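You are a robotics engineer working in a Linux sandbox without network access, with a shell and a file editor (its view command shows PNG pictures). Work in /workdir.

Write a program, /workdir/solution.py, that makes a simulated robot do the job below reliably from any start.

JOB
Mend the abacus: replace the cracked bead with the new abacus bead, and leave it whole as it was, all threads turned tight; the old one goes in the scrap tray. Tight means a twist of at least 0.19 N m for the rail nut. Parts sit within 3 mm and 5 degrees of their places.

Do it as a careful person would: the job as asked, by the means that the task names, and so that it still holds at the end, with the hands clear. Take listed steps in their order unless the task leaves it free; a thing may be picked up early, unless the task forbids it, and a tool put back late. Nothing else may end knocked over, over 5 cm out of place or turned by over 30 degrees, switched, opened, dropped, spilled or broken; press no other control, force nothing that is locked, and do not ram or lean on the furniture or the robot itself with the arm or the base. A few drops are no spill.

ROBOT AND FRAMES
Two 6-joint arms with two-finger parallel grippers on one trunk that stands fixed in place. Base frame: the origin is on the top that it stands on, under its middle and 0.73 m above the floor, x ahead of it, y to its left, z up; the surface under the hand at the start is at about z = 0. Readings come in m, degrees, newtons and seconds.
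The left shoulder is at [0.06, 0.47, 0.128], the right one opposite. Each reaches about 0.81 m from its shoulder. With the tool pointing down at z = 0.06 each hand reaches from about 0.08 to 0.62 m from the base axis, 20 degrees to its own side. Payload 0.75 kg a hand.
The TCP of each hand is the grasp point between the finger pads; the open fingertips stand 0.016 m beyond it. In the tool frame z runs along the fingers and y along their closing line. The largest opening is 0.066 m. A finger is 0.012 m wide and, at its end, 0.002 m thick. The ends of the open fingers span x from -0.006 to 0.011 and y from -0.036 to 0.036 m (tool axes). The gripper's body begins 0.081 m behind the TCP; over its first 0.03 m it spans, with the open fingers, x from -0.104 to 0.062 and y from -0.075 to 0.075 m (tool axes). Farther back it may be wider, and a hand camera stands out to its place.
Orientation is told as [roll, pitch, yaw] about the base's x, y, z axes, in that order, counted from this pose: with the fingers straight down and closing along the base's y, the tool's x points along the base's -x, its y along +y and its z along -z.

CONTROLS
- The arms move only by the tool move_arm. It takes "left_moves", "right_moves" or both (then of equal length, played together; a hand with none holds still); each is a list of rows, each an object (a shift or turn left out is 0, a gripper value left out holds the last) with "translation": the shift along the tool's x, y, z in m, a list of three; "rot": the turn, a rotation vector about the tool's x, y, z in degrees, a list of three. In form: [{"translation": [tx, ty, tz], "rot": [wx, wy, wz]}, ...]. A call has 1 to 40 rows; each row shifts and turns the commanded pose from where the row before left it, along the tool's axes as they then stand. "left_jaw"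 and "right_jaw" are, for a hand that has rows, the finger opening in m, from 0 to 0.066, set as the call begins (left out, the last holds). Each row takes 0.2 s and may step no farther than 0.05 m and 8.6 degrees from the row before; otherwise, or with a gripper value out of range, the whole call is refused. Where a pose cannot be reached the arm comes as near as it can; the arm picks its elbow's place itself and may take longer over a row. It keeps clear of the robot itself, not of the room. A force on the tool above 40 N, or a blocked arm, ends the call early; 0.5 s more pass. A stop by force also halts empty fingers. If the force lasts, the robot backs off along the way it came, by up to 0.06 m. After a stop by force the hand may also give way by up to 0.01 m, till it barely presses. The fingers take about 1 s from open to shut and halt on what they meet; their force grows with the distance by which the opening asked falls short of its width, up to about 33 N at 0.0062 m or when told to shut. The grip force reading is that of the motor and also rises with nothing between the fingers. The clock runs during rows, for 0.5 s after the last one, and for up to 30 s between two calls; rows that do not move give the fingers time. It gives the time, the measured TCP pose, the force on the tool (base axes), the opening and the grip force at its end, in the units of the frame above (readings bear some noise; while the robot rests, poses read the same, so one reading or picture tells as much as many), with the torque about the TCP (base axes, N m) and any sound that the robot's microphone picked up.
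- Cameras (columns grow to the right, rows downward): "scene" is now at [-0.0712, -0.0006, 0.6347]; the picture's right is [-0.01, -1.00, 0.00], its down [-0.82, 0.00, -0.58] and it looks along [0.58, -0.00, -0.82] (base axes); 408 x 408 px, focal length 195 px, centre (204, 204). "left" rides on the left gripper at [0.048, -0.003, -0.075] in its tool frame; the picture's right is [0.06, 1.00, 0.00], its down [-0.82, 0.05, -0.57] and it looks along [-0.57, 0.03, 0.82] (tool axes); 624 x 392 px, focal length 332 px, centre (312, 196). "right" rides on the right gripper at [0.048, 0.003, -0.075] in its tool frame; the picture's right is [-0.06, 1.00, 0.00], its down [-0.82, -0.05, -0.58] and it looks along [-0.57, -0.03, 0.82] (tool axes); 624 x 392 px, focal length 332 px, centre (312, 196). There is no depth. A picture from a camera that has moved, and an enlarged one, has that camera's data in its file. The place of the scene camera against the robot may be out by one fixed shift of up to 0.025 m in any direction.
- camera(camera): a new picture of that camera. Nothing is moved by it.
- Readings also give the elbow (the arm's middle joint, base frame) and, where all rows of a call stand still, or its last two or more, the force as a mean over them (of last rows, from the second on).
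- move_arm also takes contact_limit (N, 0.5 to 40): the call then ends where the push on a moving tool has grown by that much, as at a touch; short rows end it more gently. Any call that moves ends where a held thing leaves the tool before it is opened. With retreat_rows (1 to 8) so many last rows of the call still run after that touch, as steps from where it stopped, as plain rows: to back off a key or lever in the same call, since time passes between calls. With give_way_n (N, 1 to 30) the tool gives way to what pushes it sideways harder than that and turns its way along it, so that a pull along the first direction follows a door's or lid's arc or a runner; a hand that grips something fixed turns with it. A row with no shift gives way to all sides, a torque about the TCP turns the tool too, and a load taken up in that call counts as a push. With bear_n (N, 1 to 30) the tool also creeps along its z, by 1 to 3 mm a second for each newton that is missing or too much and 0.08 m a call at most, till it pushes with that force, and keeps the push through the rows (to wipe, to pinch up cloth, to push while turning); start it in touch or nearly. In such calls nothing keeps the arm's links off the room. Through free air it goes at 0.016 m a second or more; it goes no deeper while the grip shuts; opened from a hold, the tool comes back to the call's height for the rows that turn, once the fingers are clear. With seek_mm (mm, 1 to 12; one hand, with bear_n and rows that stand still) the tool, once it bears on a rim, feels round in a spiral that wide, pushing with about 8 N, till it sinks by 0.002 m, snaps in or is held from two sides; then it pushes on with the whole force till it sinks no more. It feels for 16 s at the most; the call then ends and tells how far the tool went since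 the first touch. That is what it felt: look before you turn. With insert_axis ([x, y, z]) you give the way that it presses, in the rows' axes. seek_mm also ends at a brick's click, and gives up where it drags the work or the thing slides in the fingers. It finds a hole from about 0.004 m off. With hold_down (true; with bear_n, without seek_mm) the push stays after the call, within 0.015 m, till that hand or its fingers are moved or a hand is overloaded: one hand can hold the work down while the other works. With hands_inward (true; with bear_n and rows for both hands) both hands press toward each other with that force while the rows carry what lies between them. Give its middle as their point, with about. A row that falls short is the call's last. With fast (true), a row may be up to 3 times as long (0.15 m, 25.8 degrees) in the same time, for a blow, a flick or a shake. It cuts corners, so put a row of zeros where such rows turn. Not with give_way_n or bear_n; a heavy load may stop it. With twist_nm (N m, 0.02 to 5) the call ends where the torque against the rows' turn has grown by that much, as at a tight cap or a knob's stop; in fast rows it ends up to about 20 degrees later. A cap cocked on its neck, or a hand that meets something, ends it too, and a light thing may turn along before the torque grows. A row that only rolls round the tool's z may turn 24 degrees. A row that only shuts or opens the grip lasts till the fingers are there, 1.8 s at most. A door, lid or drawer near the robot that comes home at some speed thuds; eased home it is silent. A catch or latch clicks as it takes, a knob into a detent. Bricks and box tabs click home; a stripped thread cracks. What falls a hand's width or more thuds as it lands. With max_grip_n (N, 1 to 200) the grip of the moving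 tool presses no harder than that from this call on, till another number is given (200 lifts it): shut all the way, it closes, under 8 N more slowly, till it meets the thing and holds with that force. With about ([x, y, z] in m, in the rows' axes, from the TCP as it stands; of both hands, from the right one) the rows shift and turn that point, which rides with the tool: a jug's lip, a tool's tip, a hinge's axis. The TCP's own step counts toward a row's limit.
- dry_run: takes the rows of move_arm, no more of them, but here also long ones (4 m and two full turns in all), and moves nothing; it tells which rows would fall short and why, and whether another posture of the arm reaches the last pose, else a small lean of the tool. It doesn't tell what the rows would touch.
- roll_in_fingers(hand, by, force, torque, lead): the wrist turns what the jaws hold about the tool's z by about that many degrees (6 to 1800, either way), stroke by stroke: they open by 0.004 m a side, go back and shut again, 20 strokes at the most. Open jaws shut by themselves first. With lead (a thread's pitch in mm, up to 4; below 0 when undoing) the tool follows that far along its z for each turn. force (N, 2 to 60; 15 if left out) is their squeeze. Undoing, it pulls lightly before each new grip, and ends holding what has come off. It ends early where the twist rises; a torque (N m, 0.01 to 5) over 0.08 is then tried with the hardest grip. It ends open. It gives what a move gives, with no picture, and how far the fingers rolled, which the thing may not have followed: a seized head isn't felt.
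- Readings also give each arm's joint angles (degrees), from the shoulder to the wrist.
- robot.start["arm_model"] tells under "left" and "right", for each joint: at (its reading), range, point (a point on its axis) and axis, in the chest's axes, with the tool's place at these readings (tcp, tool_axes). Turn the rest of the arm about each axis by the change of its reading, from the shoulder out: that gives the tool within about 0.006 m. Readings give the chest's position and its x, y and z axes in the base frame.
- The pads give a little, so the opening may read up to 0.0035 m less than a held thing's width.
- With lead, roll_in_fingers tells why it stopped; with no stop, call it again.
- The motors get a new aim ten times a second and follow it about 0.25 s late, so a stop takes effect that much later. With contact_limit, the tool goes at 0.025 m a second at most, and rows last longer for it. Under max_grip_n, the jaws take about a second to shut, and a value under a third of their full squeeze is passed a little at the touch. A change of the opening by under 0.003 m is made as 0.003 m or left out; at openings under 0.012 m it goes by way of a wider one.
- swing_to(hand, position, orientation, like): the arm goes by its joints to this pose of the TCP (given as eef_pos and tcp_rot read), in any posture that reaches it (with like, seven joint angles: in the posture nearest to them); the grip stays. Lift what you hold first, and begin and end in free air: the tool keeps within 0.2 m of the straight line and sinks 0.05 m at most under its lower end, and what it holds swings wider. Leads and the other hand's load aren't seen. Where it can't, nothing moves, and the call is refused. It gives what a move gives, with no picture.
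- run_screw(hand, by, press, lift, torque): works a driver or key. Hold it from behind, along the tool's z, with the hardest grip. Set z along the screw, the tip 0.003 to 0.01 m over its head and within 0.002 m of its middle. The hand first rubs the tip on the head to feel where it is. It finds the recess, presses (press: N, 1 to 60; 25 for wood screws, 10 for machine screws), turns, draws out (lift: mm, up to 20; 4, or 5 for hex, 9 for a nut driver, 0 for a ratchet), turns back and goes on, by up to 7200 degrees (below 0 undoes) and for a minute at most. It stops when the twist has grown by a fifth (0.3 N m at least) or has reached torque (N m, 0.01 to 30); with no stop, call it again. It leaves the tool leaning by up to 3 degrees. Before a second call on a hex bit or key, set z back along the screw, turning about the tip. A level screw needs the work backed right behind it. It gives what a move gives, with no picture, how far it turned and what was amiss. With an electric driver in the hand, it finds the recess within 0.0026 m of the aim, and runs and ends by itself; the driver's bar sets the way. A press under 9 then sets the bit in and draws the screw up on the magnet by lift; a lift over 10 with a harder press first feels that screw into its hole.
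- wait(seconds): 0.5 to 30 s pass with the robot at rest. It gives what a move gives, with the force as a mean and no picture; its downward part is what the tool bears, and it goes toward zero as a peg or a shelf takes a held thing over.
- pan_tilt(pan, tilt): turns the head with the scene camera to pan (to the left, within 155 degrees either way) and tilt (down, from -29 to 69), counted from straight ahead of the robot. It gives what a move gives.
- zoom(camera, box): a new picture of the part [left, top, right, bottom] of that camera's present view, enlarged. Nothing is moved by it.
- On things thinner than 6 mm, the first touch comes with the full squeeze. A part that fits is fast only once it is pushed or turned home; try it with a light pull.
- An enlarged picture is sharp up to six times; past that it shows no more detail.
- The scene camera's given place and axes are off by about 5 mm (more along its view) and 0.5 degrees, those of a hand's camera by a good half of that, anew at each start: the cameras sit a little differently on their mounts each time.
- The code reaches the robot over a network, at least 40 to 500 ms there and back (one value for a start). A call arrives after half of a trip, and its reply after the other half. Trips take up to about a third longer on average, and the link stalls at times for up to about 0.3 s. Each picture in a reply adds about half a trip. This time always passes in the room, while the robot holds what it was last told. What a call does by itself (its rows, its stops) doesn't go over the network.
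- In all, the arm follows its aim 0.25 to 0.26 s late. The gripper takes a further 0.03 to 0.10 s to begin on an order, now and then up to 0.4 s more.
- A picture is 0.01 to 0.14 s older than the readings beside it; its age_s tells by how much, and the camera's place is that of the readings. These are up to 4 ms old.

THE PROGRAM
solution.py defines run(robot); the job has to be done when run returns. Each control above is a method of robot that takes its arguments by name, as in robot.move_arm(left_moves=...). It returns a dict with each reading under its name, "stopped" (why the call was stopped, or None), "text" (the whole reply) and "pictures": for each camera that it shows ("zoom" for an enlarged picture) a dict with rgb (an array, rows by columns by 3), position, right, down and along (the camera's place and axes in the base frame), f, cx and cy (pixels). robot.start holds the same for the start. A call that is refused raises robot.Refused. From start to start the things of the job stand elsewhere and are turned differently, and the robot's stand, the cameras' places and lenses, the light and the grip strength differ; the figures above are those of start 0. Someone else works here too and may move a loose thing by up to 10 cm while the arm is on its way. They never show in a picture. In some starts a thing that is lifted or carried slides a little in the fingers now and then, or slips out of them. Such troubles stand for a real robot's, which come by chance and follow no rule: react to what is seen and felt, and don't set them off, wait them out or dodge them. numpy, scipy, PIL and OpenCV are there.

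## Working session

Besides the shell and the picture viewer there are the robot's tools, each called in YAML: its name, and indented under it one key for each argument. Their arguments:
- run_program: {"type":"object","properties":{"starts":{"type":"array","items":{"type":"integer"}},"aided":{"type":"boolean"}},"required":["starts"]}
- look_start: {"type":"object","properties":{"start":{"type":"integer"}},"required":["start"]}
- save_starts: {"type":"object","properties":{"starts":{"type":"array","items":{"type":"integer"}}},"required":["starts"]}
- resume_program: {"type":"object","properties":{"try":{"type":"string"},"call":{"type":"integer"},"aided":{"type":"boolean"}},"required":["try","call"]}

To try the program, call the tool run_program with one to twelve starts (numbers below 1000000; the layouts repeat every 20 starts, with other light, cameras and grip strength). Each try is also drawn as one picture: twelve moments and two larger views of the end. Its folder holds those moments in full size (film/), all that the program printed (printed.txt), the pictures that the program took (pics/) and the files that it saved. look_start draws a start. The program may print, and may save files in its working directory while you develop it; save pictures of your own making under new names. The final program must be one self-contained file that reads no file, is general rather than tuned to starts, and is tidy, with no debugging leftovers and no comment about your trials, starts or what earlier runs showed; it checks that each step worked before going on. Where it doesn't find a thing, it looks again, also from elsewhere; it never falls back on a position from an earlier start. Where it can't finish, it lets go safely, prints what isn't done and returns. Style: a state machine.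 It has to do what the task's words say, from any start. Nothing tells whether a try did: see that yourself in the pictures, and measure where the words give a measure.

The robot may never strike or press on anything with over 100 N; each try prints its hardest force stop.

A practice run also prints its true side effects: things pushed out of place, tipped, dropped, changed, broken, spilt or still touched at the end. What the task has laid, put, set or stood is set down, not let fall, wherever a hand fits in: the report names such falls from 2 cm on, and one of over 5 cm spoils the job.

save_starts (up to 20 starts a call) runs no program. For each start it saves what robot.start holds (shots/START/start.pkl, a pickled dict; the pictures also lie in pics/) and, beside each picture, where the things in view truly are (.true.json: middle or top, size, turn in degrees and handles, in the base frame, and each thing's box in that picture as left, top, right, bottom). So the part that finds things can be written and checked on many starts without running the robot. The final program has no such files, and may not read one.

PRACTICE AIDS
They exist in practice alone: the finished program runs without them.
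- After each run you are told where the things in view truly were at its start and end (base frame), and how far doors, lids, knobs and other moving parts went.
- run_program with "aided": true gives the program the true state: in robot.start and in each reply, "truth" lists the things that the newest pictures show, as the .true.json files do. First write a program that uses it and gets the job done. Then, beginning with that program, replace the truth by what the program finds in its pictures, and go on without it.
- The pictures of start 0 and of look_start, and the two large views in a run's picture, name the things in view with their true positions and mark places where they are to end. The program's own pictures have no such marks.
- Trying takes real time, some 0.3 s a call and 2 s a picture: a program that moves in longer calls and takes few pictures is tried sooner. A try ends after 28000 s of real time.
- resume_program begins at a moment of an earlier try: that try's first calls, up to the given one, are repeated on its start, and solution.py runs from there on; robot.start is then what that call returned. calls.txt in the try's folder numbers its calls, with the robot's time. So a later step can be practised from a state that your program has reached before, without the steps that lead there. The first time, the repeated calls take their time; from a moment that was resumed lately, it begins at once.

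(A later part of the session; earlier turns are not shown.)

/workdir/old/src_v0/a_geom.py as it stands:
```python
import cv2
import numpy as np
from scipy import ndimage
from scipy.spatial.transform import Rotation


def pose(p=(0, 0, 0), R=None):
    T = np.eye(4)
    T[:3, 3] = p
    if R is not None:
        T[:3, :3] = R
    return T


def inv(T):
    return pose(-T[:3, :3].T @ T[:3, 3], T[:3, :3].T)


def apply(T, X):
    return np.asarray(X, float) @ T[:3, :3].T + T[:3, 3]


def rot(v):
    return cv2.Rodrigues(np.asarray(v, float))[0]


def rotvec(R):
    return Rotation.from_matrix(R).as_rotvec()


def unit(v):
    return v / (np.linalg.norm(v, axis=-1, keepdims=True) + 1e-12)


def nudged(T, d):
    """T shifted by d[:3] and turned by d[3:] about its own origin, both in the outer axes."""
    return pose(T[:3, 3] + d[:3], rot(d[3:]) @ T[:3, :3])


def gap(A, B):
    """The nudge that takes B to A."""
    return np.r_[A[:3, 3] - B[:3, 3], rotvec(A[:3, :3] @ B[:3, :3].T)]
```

```bash
cd /workdir && cat src/g_job.py
```

```text
# ---------------------------------------------------------------- the job
TIGHT = .36         # N m; the job asks for 0.19 at least, and the wrist's friction adds to the reading
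LIGHT_GRIP = 9      # N; leaves a loose nut free to find its thread
NUT_JAW = .037
LEAD = .001 / (2 * np.pi)
FREE = .0053        # the rise at which a nut comes off its thread
MOST_TRIES = 30


class Job:
    """A state machine. Each state is a method that returns the next one; `choose` picks the next step from where the parts are."""

    def __init__(self, robot):
        self.robot, self.belief = robot, Belief()
        self.room = Room(self.belief)
        self.eyes = Eyes(robot, self.belief, self.room)
        self.arms = [Arm(robot, hand, self.belief) for hand in HANDS]
        self.plan = Planner(self.arms, self.eyes, self.room)
        self.arm = self.worker = self.part = self.cracked = self.trouble = None
        self.calibrated, self.removal, self.assembly, self.stops = [], [], [], 0

    def run(self):
        state = self.survey
        while state:
            try:
                state = state()
            except (Stopped, self.robot.Refused) as stop:
                self.stops += 1
                if self.stops < 30:
                    state = self.recover
                else:
                    state = self.fail(f'the arms keep stopping ({stop})') if self.stops < 33 else self.report

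    def fail(self, trouble):
        self.trouble = self.trouble or trouble
        return self.finish

    # ------------------------------------------------------------ moves and looks that several states share
    def travel(self, T, jaw=None):
        arm = self.arm
        arm.follow(self.plan.route(arm, T), jaw)
        if np.linalg.norm(arm.miss(arm.within_reach(T))[0][:3]) > .012:
            arm.set_aim()
            arm.line(T)

    @staticmethod
    def rest_pose(arm):
        return grasp_pose((.25, .42 * arm.side, .32), -.3 * arm.side)

    def use(self, arm):
        """Put this arm to work and the other out of its way."""
        if arm is not self.arm:
            if self.arm:
                self.travel(self.rest_pose(self.arm), WIDE)
            self.arm = arm
        if arm not in self.calibrated:
            self.calibrate()
        return arm

    def abacus_views(self, distance, pitches):
        return self.plan.viewpoints(self.arm, apply(self.belief.abacus, UP * .09), distance, pitches)

    def broadside_views(self):
        """Poses that show the beads from the side: the squarest from either side, then others."""
        views = self.abacus_views(.26, (.35, .15)) or self.abacus_views(.34, (.35, .15, .6))
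        skew = lambda T: heading(T) - heading(self.belief.abacus)
        return sorted(views, key=lambda T: round(abs(np.cos(skew(T))) / .45))[::2]

    def calibrate(self):
        """Learn how the hand truly lies, from two unlike views of the abacus."""
        arm, used = self.arm, []
        for distance in (.34, .27, .27, .4, .34):
            views = [T for T in self.abacus_views(distance, (-.1, .15, .4)) if all(np.cos(heading(T) - yaw) < .8 for yaw, _ in used)]
            if views and sum(seen for _, seen in used) < 2:
                self.travel(views[0], WIDE)
                pic = arm.picture()
                used.append((heading(views[0]), self.eyes.sight(arm, pic)))
                if used[-1][1]:
                    self.room.note(self.eyes.top_view(arm, pic, 0))
        if not any(seen for _, seen in used):
            raise Stopped(f'the {arm.hand} camera does not show the abacus')
        self.calibrated.append(arm)

    def sight(self, without=None):
        return self.eyes.sight(self.arm, self.arm.picture(), without)

    def resight(self):
        """Step back for a clear view of the frame, when a close one has failed."""
        self.belief.jolt()
        for T in self.broadside_views()[:3]:
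            self.travel(T)
            if self.sight():
                break
        return self.choose

    def close_on(self, part, hold):
        """Shut the fingers; True if they hold the part."""
        arm = self.arm
        arm.shut()
        arm.hold = hold
        if not arm.grips(part):
            arm.open(part.width + .014)
            return False
        arm.load, part.where = part, 'hand'
        return True

    def let_go(self, where):
        arm, part = self.arm, self.arm.load
        part.note(arm.T @ arm.hold)
        arm.load, part.where, part.sure = None, where, where == 'lying' and abs(part.tilt) < STEADY
        if where == 'lying':
            part.T[2, 3], part.tilt = 0, part.tilt * (not part.sure)
        arm.open(part.width + .014)

    def lay(self, spot):
        """Lower the load to this pose on the table, and let go."""
        arm, tool = self.arm, spot @ inv(self.arm.hold)
        arm.line(raised(tool, -.002), .007, free=False)
        arm.pass_height(tool[2, 3] + .003, -1)
        self.let_go('lying')

    def squarely_held(self):
        hold, wanted = self.arm.hold, self.arm.load.hold()
        along = .02 if self.arm.load.kind == 'rail' else .005
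        return angle_between(hold, wanted) < .09 and (np.abs(hold - wanted)[:3, 3] < (along, .003, .005)).all()

    def nut_tool(self, yaw):
        """The tool pose that has the nut on the wrist's axis, and the fingertips well over the rail."""
        nut = self.part
        return level(nut.T[:2, 3], yaw, nut.home[2] + max(nut.rise, .004)) @ inv(nut.hold()) @ pose((PAD_X, 0, 0))

    def sees_nut(self):
        """Measure where the nut stands on its stud; if it is not there, it counts as lost."""
        arm, nut = self.arm, self.part
        self.belief.jolt()
        pic = arm.picture()
        self.eyes.sight(arm, pic, nut)
        nut.where = 'stud' if self.eyes.find_on_stud(arm, pic, nut) else 'lost'
        return nut.where == 'stud'

    def reach_nut(self, yaw):
        """Bring the open fingers down round the nut; False if it is not on its stud."""
        arm, nut = self.use(self.part.arm), self.part
        nut.note(self.eyes.home(nut))
        if np.linalg.norm(arm.miss(self.nut_tool(yaw))[0] * (1, 1, 1, .03, .03, .03)) > .012:
            self.travel(raised(self.nut_tool(yaw), .022), NUT_JAW)
            if not self.sees_nut():
                return False
            arm.settle(raised(self.nut_tool(yaw), .022), .002, .006, tries=3)
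            arm.line(self.nut_tool(yaw), .008)
        return self.sees_nut()

    def swing_open(self, yaw):
        """Swing the open fingers round the nut to this heading, with their tips kept over the rail."""
        arm = self.arm
        if arm.width < NUT_JAW - .003:
            arm.open(NUT_JAW)
        if abs(wrap(yaw - heading(arm.T))) > .2:
            if not arm.pass_height(self.part.home[2] + .0165, 1):
                raise Stopped('the fingertips do not rise from the rail')
            arm.roll(arm.roll_toward(yaw))

    def grip_nut(self, yaw, force=FULL_GRIP):
        """Shut the fingers at this heading; True if it is the nut that they hold."""
        arm = self.arm
        self.swing_open(yaw)
        arm.settle(self.nut_tool(yaw), .001, .0015, .03, .2, tries=4)
        arm.shut(force)
        arm.hold = self.part.hold()
        return arm.grips(self.part)

    def turn_nut(self, start, end, force=FULL_GRIP, push=0):
        """One stroke of the wrist, from one heading to another; the fingers stay shut. False if they missed the nut."""
        arm = self.arm
        if not self.grip_nut(start, force):
            return False
        if push:
            arm.line(raised(arm.T, -push), free=False)
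        arm.roll(arm.roll_toward(end))
        return True

    # ------------------------------------------------------------ states: getting to know the scene
    def survey(self):
        for arm in self.arms:
            arm.set_aim()
            arm.follow(arm.route(self.rest_pose(arm), .32), WIDE)
            replies = self.robot.start, self.robot.camera(camera=arm.hand)
            arm.mount = fit_mount(arm.told_mount, [Picture(reply['pictures'][arm.hand]) for reply in replies], WIDE)
        for pan, tilt in ((0, 62), (25, 55), (-25, 55), (0, 45)):
            self.robot.pan_tilt(pan=pan, tilt=tilt)
            T = self.eyes.find_abacus()
            if T is not None:
                self.worker = min(self.arms, key=lambda arm: np.linalg.norm(T[:3, 3] - arm.chain.shoulder))
                facing = np.cos(heading(T) - self.worker.chain.azimuth(T[:3, 3])) < 0
                self.belief.x[:3] = *T[:2, 3], heading(T) + np.pi * facing
                self.eyes.scan_scene()
                return self.inspect
        return self.fail('the abacus was not found')

    def inspect(self):
        """Find the cracked bead, which has lost its lacquer, and list what has to come off to reach it."""
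        arm, eyes, redness = self.use(self.worker), self.eyes, {}
        for T in self.broadside_views()[:4]:
            self.travel(T, WIDE)
            pic = arm.picture()
            if eyes.sight(arm, pic):
                redness.update(eyes.redness(arm, pic))
            order = sorted(redness, key=redness.get)
            if len(order) > 10 and redness[order[1]] - redness[order[0]] > .15:
                break
        else:
            return self.fail('no cracked bead was found')
        rod, tier = order[0]
        old, above = eyes.beads[rod, tier], [eyes.beads[rod, k] for k in TIERS if k > tier]
        self.cracked, new = Part('cracked', 'cracked bead', old.home), Part('bead', 'new bead', old.home, 'lost')
        eyes.parts = [part for part in eyes.parts if part is not old] + [self.cracked, new]
        self.removal = [*eyes.nuts, eyes.rail, *above[::-1], self.cracked]
        self.assembly = [new, *above, eyes.rail, *eyes.nuts]
        for part in eyes.parts:
            part.arm = self.worker
        for nut in eyes.nuts:
            T = eyes.home(nut, STUD_TOP) @ inv(nut.hold())
            nut.arm = min(self.arms, key=lambda arm: np.linalg.norm(arm.overreach(T)) + .008 * (arm is not self.worker))
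        return self.choose

    def due(self):
        """The part that the job goes on with, or None when all is in place."""
        if self.cracked.where == 'abacus':
            return next(part for part in self.removal if part.where in ('abacus', 'stud'))
        if self.cracked.where != 'tray':
            return self.cracked
        return next((part for part in self.assembly if part.where != 'abacus'), None)

    def choose(self):
        if not self.cracked:
            return self.inspect if self.worker else self.survey
        self.part = part = self.arm.load or next(iter(self.eyes.those('lost') + self.perched()), None) or self.due()
        if not part:
            return self.check
        part.tries += 1
        if part.tries > MOST_TRIES:
            return self.fail(f'there were too many attempts with the {part.name}')
        if part.where == 'hand':
            if part is self.cracked:
                return self.scrap
            return self.put_on if part is self.due() and self.arm is part.arm and self.squarely_held() else self.set_down
        if part.where in ('lost', 'lying'):
            return self.search if part.where == 'lost' else self.pick_up
        if part.kind == 'nut':
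            return self.unscrew if self.cracked.where == 'abacus' else self.screw_on
        return self.take_off

    def perched(self):
        """The parts that lie on top of the frame, in the way of the work."""
        return [part for part in self.eyes.those('lying') if part.T[2, 3] > .1]

    def seek(self, spots, found):
        """Look at some spots of the table, then over all of it, then into the corners left unseen, until `found` holds."""
        eyes, seen = self.eyes, np.zeros(XY.shape[:2], bool)
        wanted = np.min([np.linalg.norm(XY - arm.chain.shoulder[:2], axis=2) for arm in self.arms], 0) < .62
        wanted &= ~patch(self.belief.abacus, BOARD - .02)
        for k in range(20):
            if k == len(spots):
                self.travel(self.rest_pose(self.arm))
                seen |= ndimage.binary_erosion(eyes.scan_scene(), iterations=12)
            else:
                unseen = ndimage.gaussian_filter(1. * (wanted & ~seen & (self.room.bare | ~self.room.taken)), 12)
                if unseen.max() < .06:
                    break
                xy = spots[k] if k < len(spots) else XY[np.unravel_index(unseen.argmax(), unseen.shape)]
                seen |= np.linalg.norm(XY - xy, axis=2) < .03
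                view = self.plan.table_view(xy, [self.arm] + [arm for arm in self.arms if arm is not self.arm and not self.arm.load])
                if view:
                    self.use(view[0])
                    self.travel(view[1], None if self.arm.load else WIDE)
                    seen |= ndimage.binary_erosion(eyes.scan_hand(self.arm, self.arm.picture()), iterations=7)
            if found():
                return True
        return False

    def search(self):
        """Look for a lost part: on the abacus if it was last there, then round where it was last known, then anywhere."""
        part, eyes = self.part, self.eyes
        spots, home = [] if part.T is None else [part.T[:2, 3]], eyes.home(part)[:3, 3]
        if spots and np.linalg.norm(spots[0] - home[:2]) < .06:
            arm = self.use(part.arm)
            self.belief.jolt()
            views = self.plan.viewpoints(arm, home, .19, (.3, .1))
            for T in sorted(views, key=lambda T: round(abs(np.cos(heading(T) - heading(self.belief.abacus))) / .45))[:4:2]:
                self.travel(T, WIDE)
                pic = arm.picture()
                if eyes.sight(arm, pic):
                    eyes.find_on_abacus(arm, pic, part)
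                eyes.scan_hand(arm, pic)
                if part.where != 'lost':
                    return self.choose
            spots = [apply(eyes.home(part), (0, side * .055, 0))[:2] for side in (-1, 1)]
        return self.choose if self.seek(spots, lambda: part.where != 'lost') else self.fail(f'the {part.name} was not found')

    # ------------------------------------------------------------ states: taking apart
    def unscrew(self):
        nut, (look, low, high) = self.part, self.plan.stroke(self.part)
        last = high if look > low else look + np.pi      # the last stroke ends with the camera broadside
        if not self.reach_nut(look):
            return self.choose
        rise = nut.rise
        for _ in range(12):
            if rise + (last - low) * LEAD > FREE + .0005:
                break
            rise += self.turn_nut(low, high) * (high - low) * LEAD
            self.swing_open(look)
            if not self.sees_nut():
                return self.choose
            rise = (rise + nut.rise) / 2
        self.turn_nut(low, last - 1)
        return self.lift_nut

    def lift_nut(self):
        """Lift the nut while turning on; if the frame comes along, put it back and let go."""
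        arm, nut = self.arm, self.part
        start, arm.hold = arm.T @ pose(R=rot(-UP)), inv(arm.T) @ level(nut.T[:2, 3], heading(arm.T), nut.home[2] + FREE)
        if not arm.grips(nut):
            return self.recover
        arm.load, nut.where = nut, 'hand'
        arm.line(raised(start, .011), free=False)
        arm.pass_height(start[2, 3] + .007, 1)
        seen = self.eyes.load_on_frame(arm)
        if seen is None or seen[2, 3] < nut.home[2] + FREE + .0025:
            arm.line(start, .004, free=False)
            if arm.slide_in(self.eyes.home(nut, nut.entry, heading(arm.T)) @ inv(arm.hold)):
                self.let_go('stud')
        arm.line(raised(start, .025), free=False)
        arm.pass_height(STUD_TOP + .025, 1)
        self.belief.jolt()
        return self.choose

    def take_off(self):
        part = self.part
        arm, hold = self.use(part.arm), part.hold()
        tool = lambda height=None: self.eyes.home(part, height) @ inv(hold)
        self.travel(tool(part.entry + .012), part.width + .014)
        if not self.sight():
            return self.resight
        arm.settle(tool(part.entry + .012), .0015, .004)
        arm.line(tool())
        self.sight()
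        arm.settle(tool(), .0008, .001, .012, .012)
        if self.close_on(part, hold):
            arm.line(tool(part.entry + .012), .006, free=False)
            self.eyes.gauge(arm, arm.picture())
        else:
            arm.line(tool(part.entry + .012))
            part.where, part.T = 'lost', self.eyes.home(part)
        self.belief.jolt()
        return self.choose

    # ------------------------------------------------------------ states: the table and the tray
    def set_down(self):
        arm, part, eyes = self.arm, self.part, self.eyes
        spot = self.plan.spot(arm, eyes.tray[:2, 3] if part is self.cracked and eyes.tray is not None else eyes.home(part)[:2, 3])
        if spot is None:
            return self.fail(f'there is no free spot for the {part.name}')
        self.travel(raised(spot @ inv(arm.hold), HOVER))
        pic, planned = arm.picture(), arm.hold
        eyes.gauge(arm, pic)
        view = eyes.top_view(arm, pic, 0)
        around = view.seen & patch(level(spot[:2, 3], heading(spot)), part.spine[-1, :2] + .035)
        if (view.green[around] < .5).sum() > max(.15 * around.sum(), 25):
            self.room.bare &= ~(around & (view.green < .5))
            return self.choose
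        if angle_between(planned, arm.hold) > .15:
            return self.choose
        self.lay(spot)
        arm.line(raised(arm.T, HOVER))
        if not eyes.find_lying(arm, part):
            part.where = 'lost'
        return self.choose

    def pick_up(self):
        part, eyes = self.part, self.eyes
        grasp = self.plan.grasp(part)
        if grasp is None:
            return self.look_closer
        (arm, grip, hold), planned = grasp, (part.T, part.tilt)
        self.use(arm)
        self.travel(raised(part.T @ grip, HOVER), part.width + .014)
        for height in (.014, 0):
            if not self.finds_lying():
                return self.choose
            moved = gap(part.T, planned[0])
            if np.linalg.norm(moved[:3]) > .02 or abs(moved[5]) > .3 or abs(wrap(part.tilt - planned[1])) > .3:
                return self.choose
            tool = raised(part.T @ grip, height)
            arm.line(tool, .007)
            arm.settle(tool, .0012 + height / 10, .0012 + height / 5, tries=4)
        held = self.close_on(part, hold)
        arm.line(raised(tool, HOVER), .008, free=False)
        if held:
            eyes.gauge(arm, arm.picture())
        else:
            part.sure = False
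        return self.choose

    def finds_lying(self):
        if self.eyes.find_lying(self.arm, self.part):
            return True
        self.eyes.mistakes.append(self.part.T[:2, 3])
        self.part.where = 'lost'
        return False

    def look_closer(self):
        """A part seems to lie where it cannot be taken; see whether that is so."""
        part = self.part
        view = None if part.sure else self.plan.table_view(part.T[:2, 3], self.arms)
        if not view:
            return self.fail(f'the {part.name} lies out of reach')
        self.use(view[0])
        self.travel(view[1], WIDE)
        self.finds_lying()
        return self.choose

    def scrap(self):
        arm, part, eyes = self.arm, self.part, self.eyes
        if eyes.tray is None and not self.seek([], lambda: eyes.tray is not None):
            return self.fail('the scrap tray was not found')
        tool = self.plan.over_tray(arm, part, arm.hold)
        if tool is None:
            able = [other for other in self.arms if self.plan.over_tray(other, part, part.hold()) is not None]
            if not able:
                return self.fail('the scrap tray is out of reach')
            part.arm = able[0]
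            return self.set_down
        self.travel(tool @ pose(-.1 * UP))
        if not eyes.sees_tray(eyes.top_view(arm, arm.picture(), TRAY_H * .7)):
            last, eyes.tray = eyes.tray[:2, 3], None
            return self.choose if self.seek([last], lambda: eyes.tray is not None) else self.fail('the scrap tray was not found')
        arm.line(raised(tool, .035))
        arm.settle(raised(tool, .035), .003, .003, tries=2)
        arm.line(tool, .007, free=False)
        self.let_go('tray')
        arm.line(raised(tool, .06), jaw=.04)
        arm.open(WIDE)
        if not eyes.in_tray(eyes.top_view(arm, arm.picture(), .012)):
            part.where = 'lost'
        return self.choose

    # ------------------------------------------------------------ states: putting together
    def put_on(self):
        arm, part, eyes = self.arm, self.part, self.eyes
        yaw = self.plan.stroke(part)[0] if part.kind == 'nut' else None
        tool = lambda height, shift=(0, 0, 0): eyes.home(part, height, yaw) @ pose(shift) @ inv(arm.hold)
        toward_arm = np.sign(apply(inv(self.belief.abacus), arm.chain.shoulder)[1])
        aside = (0, .032 * toward_arm, 0) if part.kind == 'rail' else (.015, 0, 0)
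        if np.linalg.norm(arm.miss(tool(part.entry))[0][:2]) > .01:
            self.travel(tool(part.entry + .016, aside))
        else:
            arm.line(tool(part.entry + .016, aside))
        pic = arm.picture()
        if not eyes.gauge(arm, pic) or not self.squarely_held():
            return self.set_down
        if not eyes.sight(arm, pic):
            return self.resight
        arm.line(tool(part.entry + .009))
        if not eyes.gauge(arm, arm.picture()) or not self.squarely_held():
            return self.set_down
        if part.kind == 'rail':
            arm.settle(tool(part.entry + .004), .0006, .0015, .012, .003, tries=8)
        else:
            arm.settle(tool(part.entry + .004), .001, .0015, .02, .1, tries=3)
        arm.line(tool(part.entry - .004), .003, free=False)
        self.belief.jolt()
        seat = part.home[2] + {'nut': FREE, 'rail': 0}.get(part.kind, .004)
        if arm.slide_in(tool(part.entry)) and self.has_sunk(part.entry - .002):
            arm.line(tool(seat - .002), .005, free=False)
            arm.pass_height(tool(seat + (.0015 if part.kind == 'rail' else .003))[2, 3], -1)
            if self.has_sunk(seat + (.002 if part.kind == 'rail' else .004)):
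                part.rise = FREE * (part.kind == 'nut')
                self.let_go('stud' if part.kind == 'nut' else 'abacus')
                if part.kind != 'nut':
                    arm.line(raised(arm.T, part.entry + .012 - part.home[2]))
                return self.choose
        arm.line(tool(part.entry + .012), .005, free=False)
        part.misses += 1
        return self.choose if part.misses % 3 else self.set_down

    def has_sunk(self, height):
        """Whether the load is round its rod or studs, and all of it lower than this."""
        part = self.part
        seen = self.eyes.load_on_frame(self.arm)
        if seen is None:
            seen = inv(self.belief.abacus) @ self.arm.T @ self.arm.hold
        return apply(seen, part.spine)[:, 2].max() < height and np.linalg.norm((seen[:3, 3] - part.home)[:2]) < .004

    def screw_on(self):
        """Run the nut down with a light grip till it is about a turn from its seat."""
        nut, (look, low, high) = self.part, self.plan.stroke(self.part)
        if not self.reach_nut(look):
            return self.choose
        for _ in range(10):
            if nut.rise < .001:
                return self.tighten
            self.turn_nut(high, low, LIGHT_GRIP, push=.002 * (nut.rise > FREE - .0008))
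            self.swing_open(look)
            if not self.sees_nut():
                break
        return self.choose

    def tighten(self):
        """Turn the nut on with the hardest grip till it holds against the twist, and see that it sits on the rail."""
        arm, nut, (look, low, high) = self.arm, self.part, self.plan.stroke(self.part)
        twists = [0]
        for _ in range(6):
            if self.grip_nut(high):
                twists.append(arm.wring(arm.roll_toward(low), TIGHT, max(twists) > TIGHT / 3))
            self.swing_open(look)
            if not self.sees_nut() or nut.rise > .002:
                break
            if max(twists) > TIGHT or sum(twist > .78 * TIGHT for twist in twists) > 2:      # fingers with a weak grip slip sooner
                nut.where, nut.rise = 'abacus', 0
                break
        return self.choose

    # ------------------------------------------------------------ states: trouble and the end
    def recover(self):
        """After a stop: see whether the load is still there, and back off upward."""
        for arm in self.arms:
            arm.read(self.robot.wait(seconds=.5))
        arm = self.arm
        if arm:
            if arm.load and not arm.grips(arm.load):
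                self.let_go('lost')
            elif not arm.load and self.part:
                arm.open(max(arm.width, self.part.width + .014))
            on_frame = np.abs(apply(inv(self.belief.abacus), arm.T[:3, 3])[1]) < .02
            if arm.load and arm.load.kind == 'nut' and on_frame and self.cracked.where == 'abacus' and arm.T[2, 3] < STUD_TOP + .019:
                self.let_go('stud')
            height = max(arm.T[2, 3] + .03, .21 * on_frame)
            arm.line(raised(arm.T, height - arm.T[2, 3]), free=False)
            arm.pass_height(height - .008, 1)
            arm.set_aim()
        self.belief.jolt()
        return self.finish if self.trouble else self.choose

    def check(self):
        """Look the abacus over: no bead may be pale or missing."""
        arm, eyes = self.use(self.worker), self.eyes
        for T in self.broadside_views()[:4]:
            self.travel(T, WIDE)
            pic = arm.picture()
            redness = eyes.redness(arm, pic) if eyes.sight(arm, pic) else {}
            if len(redness) > 15 and min(redness.values()) > .7 * np.median(list(redness.values())):
                return self.finish
        return self.fail('the beads do not all show at their places')

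    def finish(self):
        """Put down anything still held, and take the hand out of the way."""
        arm = self.arm
        if arm and arm.load:
            arm.load.arm = arm
            spot = self.plan.spot(arm, arm.T[:2, 3])
            if spot is not None:
                self.travel(raised(spot @ inv(arm.hold), HOVER))
                self.lay(spot)
        if arm:
            self.travel(self.rest_pose(arm))
        return self.report

    def report(self):
        if self.trouble:
            undone = [f'the {part.name} is not in its place' for part in self.assembly if part.where != 'abacus']
            undone += ['the cracked bead is not in the scrap tray'] * (not self.cracked or self.cracked.where != 'tray')
            print('; '.join([f'Not done: {self.trouble}'] + undone) + '.')
        else:
            print('The abacus is mended, its nuts are tight, and the cracked bead is in the scrap tray.')


def run(robot):
    Job(robot).run()
```

```bash
cd /workdir && cat src/a_geom.py src/c_arm.py
```

```text
import cv2
import numpy as np
from scipy import ndimage
from scipy.spatial.transform import Rotation

# ---------------------------------------------------------------- poses
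UP = np.array([0, 0, 1.])


def pose(p=(0, 0, 0), R=None):
    T = np.eye(4)
    T[:3, 3] = p
    if R is not None:
        T[:3, :3] = R
    return T


def inv(T):
    return pose(-T[:3, :3].T @ T[:3, 3], T[:3, :3].T)


def apply(T, X):
    return np.asarray(X, float) @ T[:3, :3].T + T[:3, 3]


def rot(v):
    return cv2.Rodrigues(np.asarray(v, float))[0]


def rotvec(R):
    return Rotation.from_matrix(R).as_rotvec()


def unit(v):
    return v / (np.linalg.norm(v, axis=-1, keepdims=True) + 1e-12)


def nudged(T, d):
    """T shifted by d[:3] and turned by d[3:] about its own origin, both in the outer axes."""
    return pose(T[:3, 3] + d[:3], rot(d[3:]) @ T[:3, :3])


def gap(A, B):
    """The nudge that takes B to A."""
    return np.r_[A[:3, 3] - B[:3, 3], rotvec(A[:3, :3] @ B[:3, :3].T)]


def level(xy, yaw=0, z=0):
    return pose((xy[0], xy[1], z), rot(UP * yaw))


def raised(T, height):
    return pose(UP * height) @ T


def heading(T):
    return np.arctan2(-T[..., 0, 1], T[..., 1, 1])


def wrap(angle):
    return (angle + np.pi) % (2 * np.pi) - np.pi


def angle_between(A, B):
    """The angle between the z axes of two poses."""
    return np.arccos(np.clip(A[:3, 2] @ B[:3, 2], -1, 1))


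# ---------------------------------------------------------------- arms
HANDS = ('left', 'right')
JOINTS = [0, 1, 3, 4, 5, 6]
DOWN = np.diag([-1., 1, -1])
FRICTION = np.radians([.25, .58, .52, .19, .17, .35])      # how far a joint trails its aim, either way
SLIP = np.radians([.13, .2, .18, .07, .08, .12])           # how unevenly a joint makes a small step
SCATTER = .001                                             # how far the aim of any one move is off
STRETCH = .592                                             # the farthest that the wrist is sent from the shoulder
SWING = np.radians(75)                                     # the farthest that an arm is swung toward the trunk
TWIST = np.radians(155)                                    # the farthest that the wrist is rolled either way
LONG_ROLL = np.radians(23.9)                               # the most that the wrist rolls in one row
WIDE, FULL_GRIP = .066, 200
PAD_X = .002                                               # how far the middle of the pads lies off the wrist's axis


class Stopped(Exception):
    """A move ended early, or the hand no longer holds its load."""


def grasp_pose(p, yaw, pitch=0):
    """Fingers down at p; the camera looks toward `yaw`, and `pitch` swings the fingertips that way."""
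    return pose(p, rot(UP * yaw) @ rot((0, -pitch, 0)) @ DOWN)


class Chain:
    """The joints of one arm."""

    def __init__(self, model, chest):
        self.axes = unit(np.array(model['axis'])[JOINTS])
        self.points = np.array(model['point'])[JOINTS] + chest
        self.zero = np.radians(model['at'])[JOINTS]
        U, _, V = np.linalg.svd(np.array(model['tool_axes']).T)
        self.tool = pose(model['tcp'] + chest, U @ V)
        self.shoulder = self.points[1]
        self.wrist = apply(inv(self.tool), self.points[4])
        self.upper, self.fore = np.linalg.norm(self.points[[1, 4]] - self.points[2], axis=1)

    def forward(self, q):
        """The tool's pose, its rates by joint, and the joints' places."""
        T, axes, points = np.eye(4), [], []
        for axis, point, angle in zip(self.axes, self.points, q - self.zero):
            axes.append(T[:3, :3] @ axis)
            points.append(apply(T, point))
            R = rot(axis * angle)
            T = T @ pose(point - R @ point, R)
        T = T @ self.tool
        return T, np.c_[np.cross(axes, T[:3, 3] - points), axes].T, np.array(points)

    def levers(self, q):
        """How far out from the shoulder and from the elbow the wrist's weight hangs."""
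        points = self.forward(q)[2]
        out = np.hypot(*(points[[4, 2]] - self.shoulder)[:, :2].T)
        return np.array([0, out[0], out[0] - out[1], 0, 0, 0])

    def solve(self, T, q, forward=None):
        for _ in range(40):
            now, J = (forward or self.forward)(q)[:2]
            miss = gap(T, now)
            if np.abs(miss).max() < 2e-6:
                break
            change = np.linalg.solve(J.T @ J + 1e-6 * np.eye(6), J.T @ miss)
            q = q + change / max(1, np.abs(change).max() / .3)
        return q

    def azimuth(self, p):
        return np.arctan2(p[..., 1] - self.shoulder[1], p[..., 0] - self.shoulder[0])

    def wrist_at(self, T):
        return T[..., :3, :3] @ self.wrist + T[..., :3, 3]

    def elbow_at(self, T):
        out = self.wrist_at(T) - self.shoulder
        length = np.linalg.norm(out, axis=-1, keepdims=True)
        along = (length ** 2 + self.upper ** 2 - self.fore ** 2) / (2 * length)
        over = unit(np.cross(np.cross(out, UP), out))
        return self.shoulder + out * along / length + over * np.sqrt(np.maximum(self.upper ** 2 - along ** 2, 0))

    def wrist_angles(self, T):
        """How far the forearm is rolled, the wrist is bent and the hand is rolled at a tool pose."""
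        wrist = self.wrist_at(T)
        forearm = unit(wrist - self.elbow_at(T))
        hinge = unit(np.cross(forearm, T[..., :3, 2]))
        x, y = ((hinge * T[..., :3, k]).sum(-1) for k in (0, 1))
        level_hinge = unit(np.cross(UP, wrist - self.shoulder))
        return np.arccos((hinge * level_hinge).sum(-1)), np.arccos((forearm * T[..., :3, 2]).sum(-1)), np.arctan2(-x, y)

    def roll_at(self, T):
        return self.wrist_angles(T)[2]


class Belief:
    """A Kalman filter for where the abacus stands and for how each hand truly lies against its readings.

    Per arm it holds six joint offsets, the give of shoulder and elbow under weight, and a rest that fades as the arm moves."""
    REST = np.array([.0012] * 3 + [.004] * 3)

    def __init__(self):
        arm = np.r_[np.radians([2, 1.5, 1.5, 3.5, 2, 3.5]), .03, .03, self.REST]
        self.x = np.zeros(31)
        self.P = np.diag(np.r_[.015, .015, .03, arm, arm] ** 2)

    @property
    def abacus(self):
        return level(self.x[:2], self.x[2])

    def jolt(self):
        """The frame has been touched, so it may have shifted in its stand."""
        self.P[:3, :3] += np.diag([.0006, .0006, .004]) ** 2

    @staticmethod
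    def share_of(arm):
        return 3 + 14 * HANDS.index(arm.hand) + np.arange(14)

    def true(self, arm, q):
        """The true pose of the tool at the read joints q, its rates by joint and its rates by state."""
        x, levers = self.x[self.share_of(arm)], arm.chain.levers(q)
        T, J, _ = arm.chain.forward(q + x[:6] + levers * np.r_[0, x[6:8], 0, 0, 0])
        H = np.zeros((6, len(self.x)))
        H[:, self.share_of(arm)] = np.c_[J, (J * levers)[:, 1:3], np.eye(6)]
        return nudged(T, x[8:]), J, H

    def against_abacus(self, arm):
        """The rates by state of the tool's pose against the abacus, in the axes of the abacus."""
        T, _, H = self.true(arm, arm.q)
        H[:2, :2] = -np.eye(2)
        H[:, 2] = -np.r_[np.cross(UP, T[:3, 3] - self.abacus[:3, 3]), UP]
        return np.kron(np.eye(2), self.abacus[:3, :3].T) @ H

    def doubt(self, H):
        return np.sqrt(np.diag(H @ self.P @ H.T))

    def fade(self, arm, travel):
        keep, rest = np.exp(-travel / 1.2), self.share_of(arm)[8:]
        self.x[rest] *= keep
        self.P[rest] *= keep
        self.P[:, rest] *= keep
        self.P[rest, rest] += (1 - keep ** 2) * self.REST ** 2

    def learn(self, H, miss, noise):
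        gain = self.P @ H.T @ np.linalg.inv(H @ self.P @ H.T + noise)
        self.x += gain @ miss
        self.P -= gain @ H @ self.P
        self.P = (self.P + self.P.T) / 2


class Arm:
    """Moves one hand to true poses, making up for the sag and the friction of its joints."""

    def __init__(self, robot, hand, belief):
        self.robot, self.hand, self.belief = robot, hand, belief
        self.side = 1 if hand == 'left' else -1
        self.chain = Chain(robot.start['arm_model'][hand], np.array(robot.start['chest position']))
        self.q, self.bias = self.chain.zero, np.zeros(6)
        self.load, self.hold = None, np.eye(4)      # the part in the fingers, and its pose in the tool's axes
        self.read(robot.start)
        self.lose_aim()
        self.mount = self.told_mount = inv(self.chain.forward(self.q)[0]) @ Picture(robot.start['pictures'][hand]).told
        belief.learn(self.true(self.q)[2][:3], np.zeros(3), np.eye(3) * .006 ** 2)

    # readings
    def locate(self, T, near):
        q = self.chain.solve(T, near)
        self.belief.fade(self, np.linalg.norm((q - self.q) * (1, 1, 1, 1, 1, .3)))
        self.q = q

    def read(self, reply):
        R = Rotation.from_euler('xyz', reply[self.hand + '_tcp_rot'], degrees=True).as_matrix() @ DOWN
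        self.locate(pose(reply[self.hand + '_eef_pos'], R), np.radians(reply[self.hand + '_joint angles'])[JOINTS])
        self.width, self.twist = reply[self.hand + '_width'], reply[self.hand + '_moment'] @ R[:, 2]
        return reply

    def picture(self):
        pic = Picture(self.robot.camera(camera=self.hand)['pictures'][self.hand])
        self.locate(pic.told @ inv(self.told_mount), self.q)
        pic.hide_fingers(self.mount, self.width)
        return pic

    def true(self, q):
        return self.belief.true(self, q)

    @property
    def T(self):
        return self.true(self.q)[0]

    @property
    def eye(self):
        return self.T @ self.mount

    @property
    def tip(self):
        """The point of the tool whose place counts: the underside of the load, or the spot between the pads."""
        return self.hold[:3, 3] if self.load else UP * .009

    @property
    def crosswise(self):
        """Whether the pads hold the load by its faces or edges rather than by its girth."""
        return abs(self.hold[1, 2]) > .15

    def grips(self, part):
        return (.01 if self.crosswise else part.width - .007) < self.width < part.width + .003

    def miss(self, T):
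        """How far the tip and the tool's turn are from what T asks, and the rates of that by joint."""
        now, J, _ = self.true(self.q)
        J = np.r_[J[:3] + np.cross(J[3:].T, now[:3, :3] @ self.tip).T, J[3:]]
        return np.r_[apply(T, self.tip) - apply(now, self.tip), gap(T, now)[3:]], J

    # reach
    def overreach(self, T):
        """The level shift that would bring the wrist within the arm's length and within its swing."""
        wrist = self.chain.wrist_at(T)
        out = wrist - self.chain.shoulder
        flat = out * (1, 1, 0)
        length, radius = (np.linalg.norm(v, axis=-1, keepdims=True) for v in (out, flat))
        swing = -self.side * self.chain.azimuth(wrist)[..., None] - self.belief.x[self.belief.share_of(self)[0]]
        return self.side * np.cross(UP, flat) * np.maximum(swing - SWING, 0) - flat / radius * np.maximum(length - STRETCH, 0)

    def reaches(self, T):
        """Whether the arm takes up a tool pose as it is, with its joints well inside their ranges."""
        forearm, bend, roll = self.chain.wrist_angles(T)
        roomy = np.linalg.norm(self.chain.wrist_at(T) - self.chain.shoulder, axis=-1) > .2
        return (np.linalg.norm(self.overreach(T), axis=-1) < .001) & roomy & (forearm < 1.2) & (bend > .4) & (bend < 2.05) & (np.abs(roll) < TWIST)

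    def within_reach(self, T):
        """T, leant about the tip as far as the arm's reach asks."""
        for _ in range(30):
            shift, tip = self.overreach(T), apply(T, self.tip)
            if np.linalg.norm(shift) < 5e-5 or T[2, 2] > -.6:
                break
            lever = self.chain.wrist_at(T) - tip
            R = rot(np.cross(lever, shift) / max(lever @ lever, 2 * np.linalg.norm(shift)))
            T = pose(tip - R @ tip, R) @ T
        return T

    # the aim of the joints, which they trail by their sag and their slack
    def sag(self, q):
        return self.bias + np.radians([0, .6, -.5, 0, 0, 0]) + np.radians([0, -3.6, 0, 0, 0, 0]) * self.chain.levers(q)

    def rebias(self, way):
        """After a move in free air; `way` is the direction in which each joint last moved, or 0."""
        lag = self.aim - self.q - self.sag(self.q)
        self.slack = np.where(way == 0, np.clip(lag, -FRICTION, FRICTION), way * FRICTION)
        scatter, doubt = np.linalg.inv(self.chain.forward(self.q)[1])[:, :3] * SCATTER, (.8 * FRICTION) ** 2
        noise = scatter @ scatter.T + np.diag(doubt + SLIP ** 2 + (way == 0) * FRICTION ** 2)
        self.bias = np.clip(self.bias + doubt * np.linalg.solve(noise, lag - self.slack), -.02, .02)

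    def lose_aim(self):
        self.aim, self.slack = self.q, np.clip(-self.sag(self.q), -FRICTION, FRICTION)

    def set_aim(self):
        """Tell the robot the aim outright; only in free air."""
        self.bias = np.zeros(6)
        aim = self.q + self.sag(self.q)
        T = self.chain.forward(aim)[0]
        angles = Rotation.from_matrix(T[:3, :3] @ DOWN).as_euler('xyz', degrees=True)
        try:
            self.read(self.robot.swing_to(hand=self.hand, position=T[:3, 3].tolist(), orientation=angles.tolist(),
                                          like=np.insert(np.degrees(aim), 2, 0).tolist()))
        except self.robot.Refused:
            return
        self.aim = aim
        self.rebias(np.zeros(6))

    def rows(self, aims):
        poses, rows = [self.chain.forward(q)[0] for q in [self.aim] + aims], []
        for a, b in zip(poses, poses[1:]):
            d = gap(inv(a) @ b, np.eye(4))
            n = int(max(np.linalg.norm(d[:3]) / .045, np.linalg.norm(d[3:]) / .145)) + 1
            rows += [{'translation': (rot(-d[3:] * k / n) @ d[:3] / n).tolist(), 'rot': np.degrees(d[3:] / n).tolist()} for k in range(n)]
        return rows

    def play(self, rows, aim, jaw=None, **options):
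        if jaw is not None:
            options[self.hand + '_jaw'] = float(min(jaw, WIDE))
        self.aim = aim
        for k in range(0, len(rows), 40):
            reason = self.read(self.robot.move_arm(**{self.hand + '_moves': rows[k:k + 40]}, **options))['stopped']
            if reason:
                self.lose_aim()
                raise Stopped(reason)
        if self.load and self.width < self.load.width / 3:
            raise Stopped('the fingers are empty')

    # moves
    def open(self, jaw):
        self.play([{}], self.aim, jaw, max_grip_n=FULL_GRIP)

    def shut(self, force=FULL_GRIP):
        """Shut the fingers, with each joint's aim amid its slack, where the joint stands firmest."""
        aim, self.slack = self.aim - self.slack, np.zeros(6)
        self.play(self.rows([aim]) + [{}] * 4, aim, 0, max_grip_n=force)

    def roll_toward(self, yaw):
        """The turn of the wrist, within its range, after which the camera looks toward `yaw`."""
        now = self.chain.roll_at(self.T)
        return now - wrap(now + yaw - heading(self.T))

    def roll(self, angle):
        """Turn the wrist alone; a positive angle runs a nut down."""
        n = int(abs(angle) / LONG_ROLL - 1e-6) + 1
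        T, J, _ = self.chain.forward(self.aim)
        change = np.eye(6)[5] * angle * np.sign(J[3:, 5] @ T[:3, 2])
        self.slack[5] = np.sign(change[5]) * FRICTION[5]
        self.play([{'rot': [0, 0, float(np.degrees(angle) / n)]}] * n, self.aim + change)

    def wring(self, angle, torque, biting):
        """Roll in steps, shorter ones once the thread bites, till the twist reaches the torque or the fingers stray.

        Returns the greatest twist."""
        start, most = self.T, 0
        while angle > .05 and most < torque and np.hypot(*(self.T - start)[:2, 3]) < .005:
            stride = min(angle, LONG_ROLL / 2 if biting or most > torque / 3 else LONG_ROLL)
            self.roll(stride)
            angle, most = angle - stride, max(most, -self.twist)
        return most

    def follow(self, poses, jaw=None, free=True):
        """Pass through true poses that lie close together; `free` tells that nothing holds the hand back."""
        start, q, slack, aims = self.q, self.q, self.slack, []
        for T in poses:
            before, q = q, self.chain.solve(self.within_reach(T), q, self.true)
            slack = np.clip(slack + 6 * (q - before), -FRICTION, FRICTION)
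            aims.append(q + self.sag(q) + slack)
        self.slack = slack
        self.play(self.rows(aims), aims[-1], jaw)
        if free:
            self.rebias(np.sign(slack) * (np.abs(slack) == FRICTION) * (np.abs(self.q - start) > .001))

    def line(self, T, pace=.01, jaw=None, free=True):
        """Go straight to T, at most `pace` in a row."""
        now = self.T
        d = gap(T, now)
        n = int(max(np.linalg.norm(d[:3]) / pace, np.linalg.norm(d[3:]) / .1)) + 1
        self.follow([nudged(now, d * (k + 1) / n) for k in range(n)], jaw, free)

    def pass_height(self, height, way):
        """Go up (way 1) or down (way -1) at least as far as this height, aiming farther while the joints stick; True if it got there."""
        for extra in (.002, .005, .009):
            short = (height - self.T[2, 3]) * way
            if short > 0:
                self.line(raised(self.T, way * (short + extra)), .005, free=False)
        return (height - self.T[2, 3]) * way <= 0

    def route(self, end, height):
        """Poses that lead up from here, across at the given height with little lean, and down to `end`."""
        ends = []
        for T in (self.T, end):
            yaw = self.chain.azimuth(self.chain.wrist_at(T)) + self.chain.roll_at(T)
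            ends.append(np.r_[T[:3, 3], yaw, rotvec(rot(-UP * yaw) @ T[:3, :3] @ DOWN)])
        sides, way = [], []
        for e in ends:
            top = np.r_[e[:2], max(e[2], height), e[3], e[4:] / max(1, np.linalg.norm(e[4:]) / .36)]
            sides.append([e] + [np.r_[(e + top)[:3] / 2, e[3:]]] * bool((top - e)[4:].any()) + [top])
        corners = sides[0] + sides[1][::-1]
        for a, b in zip(corners, corners[1:]):
            n = int(max(np.linalg.norm((b - a)[:3]) / .03, np.linalg.norm((b - a)[3:]) / .13) + .99)
            way += [a + (b - a) * (k + 1) / n for k in range(n)] + [b] * min(n, 2)
        return [self.within_reach(pose(w[:3], rot(UP * w[3]) @ rot(w[4:]) @ DOWN)) for w in way[:-1] or ends[1:]]

    def settle(self, T, across=.001, height=.0015, tilt=.02, turn=.02, tries=6):
        """In free air, step those joints that bring the tool within the given bounds of T most surely."""
        T, bounds, bias = self.within_reach(T), np.array([across, across, height, tilt, tilt, turn]), self.bias
        for k in range(tries + 3):
            miss, J = self.miss(T)
            miss, J = miss / bounds, J / bounds[:, None]
            worst = max(np.hypot(*miss[:2]), abs(miss[2]), np.hypot(*miss[3:5]), abs(miss[5]))
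            if worst <= (1 if k < tries else 2) or np.abs(self.bias - bias).max() > .02:
                break
            options = []
            for pick in range(1, 64):
                use = (pick >> np.arange(6)) & 1
                change = np.linalg.solve((J * use).T @ (J * use) + 300 * np.eye(6), (J * use).T @ miss)
                risk = use * SLIP * np.where(change * self.slack > 0, .6, 1)
                options.append((((miss - J @ change) ** 2).sum() + ((J * risk) ** 2).sum(), change * use))
            change = min(options, key=lambda option: option[0])[1]
            way, before = np.sign(change), self.q
            aim = self.aim + change + way * np.maximum(.8 * (FRICTION - way * self.slack), .1 * FRICTION)
            self.play(self.rows([aim]), aim)
            self.rebias(way * ((self.q - before) * way > np.minimum(.3 * np.abs(change), .001)))

    def slide_in(self, T):
        """Work a load that rests on a tip toward T, in small steps mostly of the wrist; True once it has sunk below T."""
        pushes = 0
        for steps_left in range(14, -1, -1):
            miss, J = self.miss(self.within_reach(T))
            if miss[2] > .003 or not steps_left:
                return miss[2] > .003
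            off = np.hypot(*miss[:2])
            push = pushes < 7 and (off < .0012 or miss[2] < 0)
            pushes += push
            shift, A = np.r_[unit(miss[:2]) * min(.0025, 1.5 * off), -.001 * push], np.r_[J[:3], .03 * J[3:]]
            change = np.linalg.solve(A.T @ A + np.diag([.003, .03, .03, .0003, .0003, .003]), J[:3].T @ shift)
            change *= np.linalg.norm(shift) / (np.linalg.norm(J[:3] @ change) + 1e-9)
            change[5] += (miss[5] - J[5] @ change) / J[5, 5]
            self.play(self.rows([self.aim + change]), self.aim + change)
```

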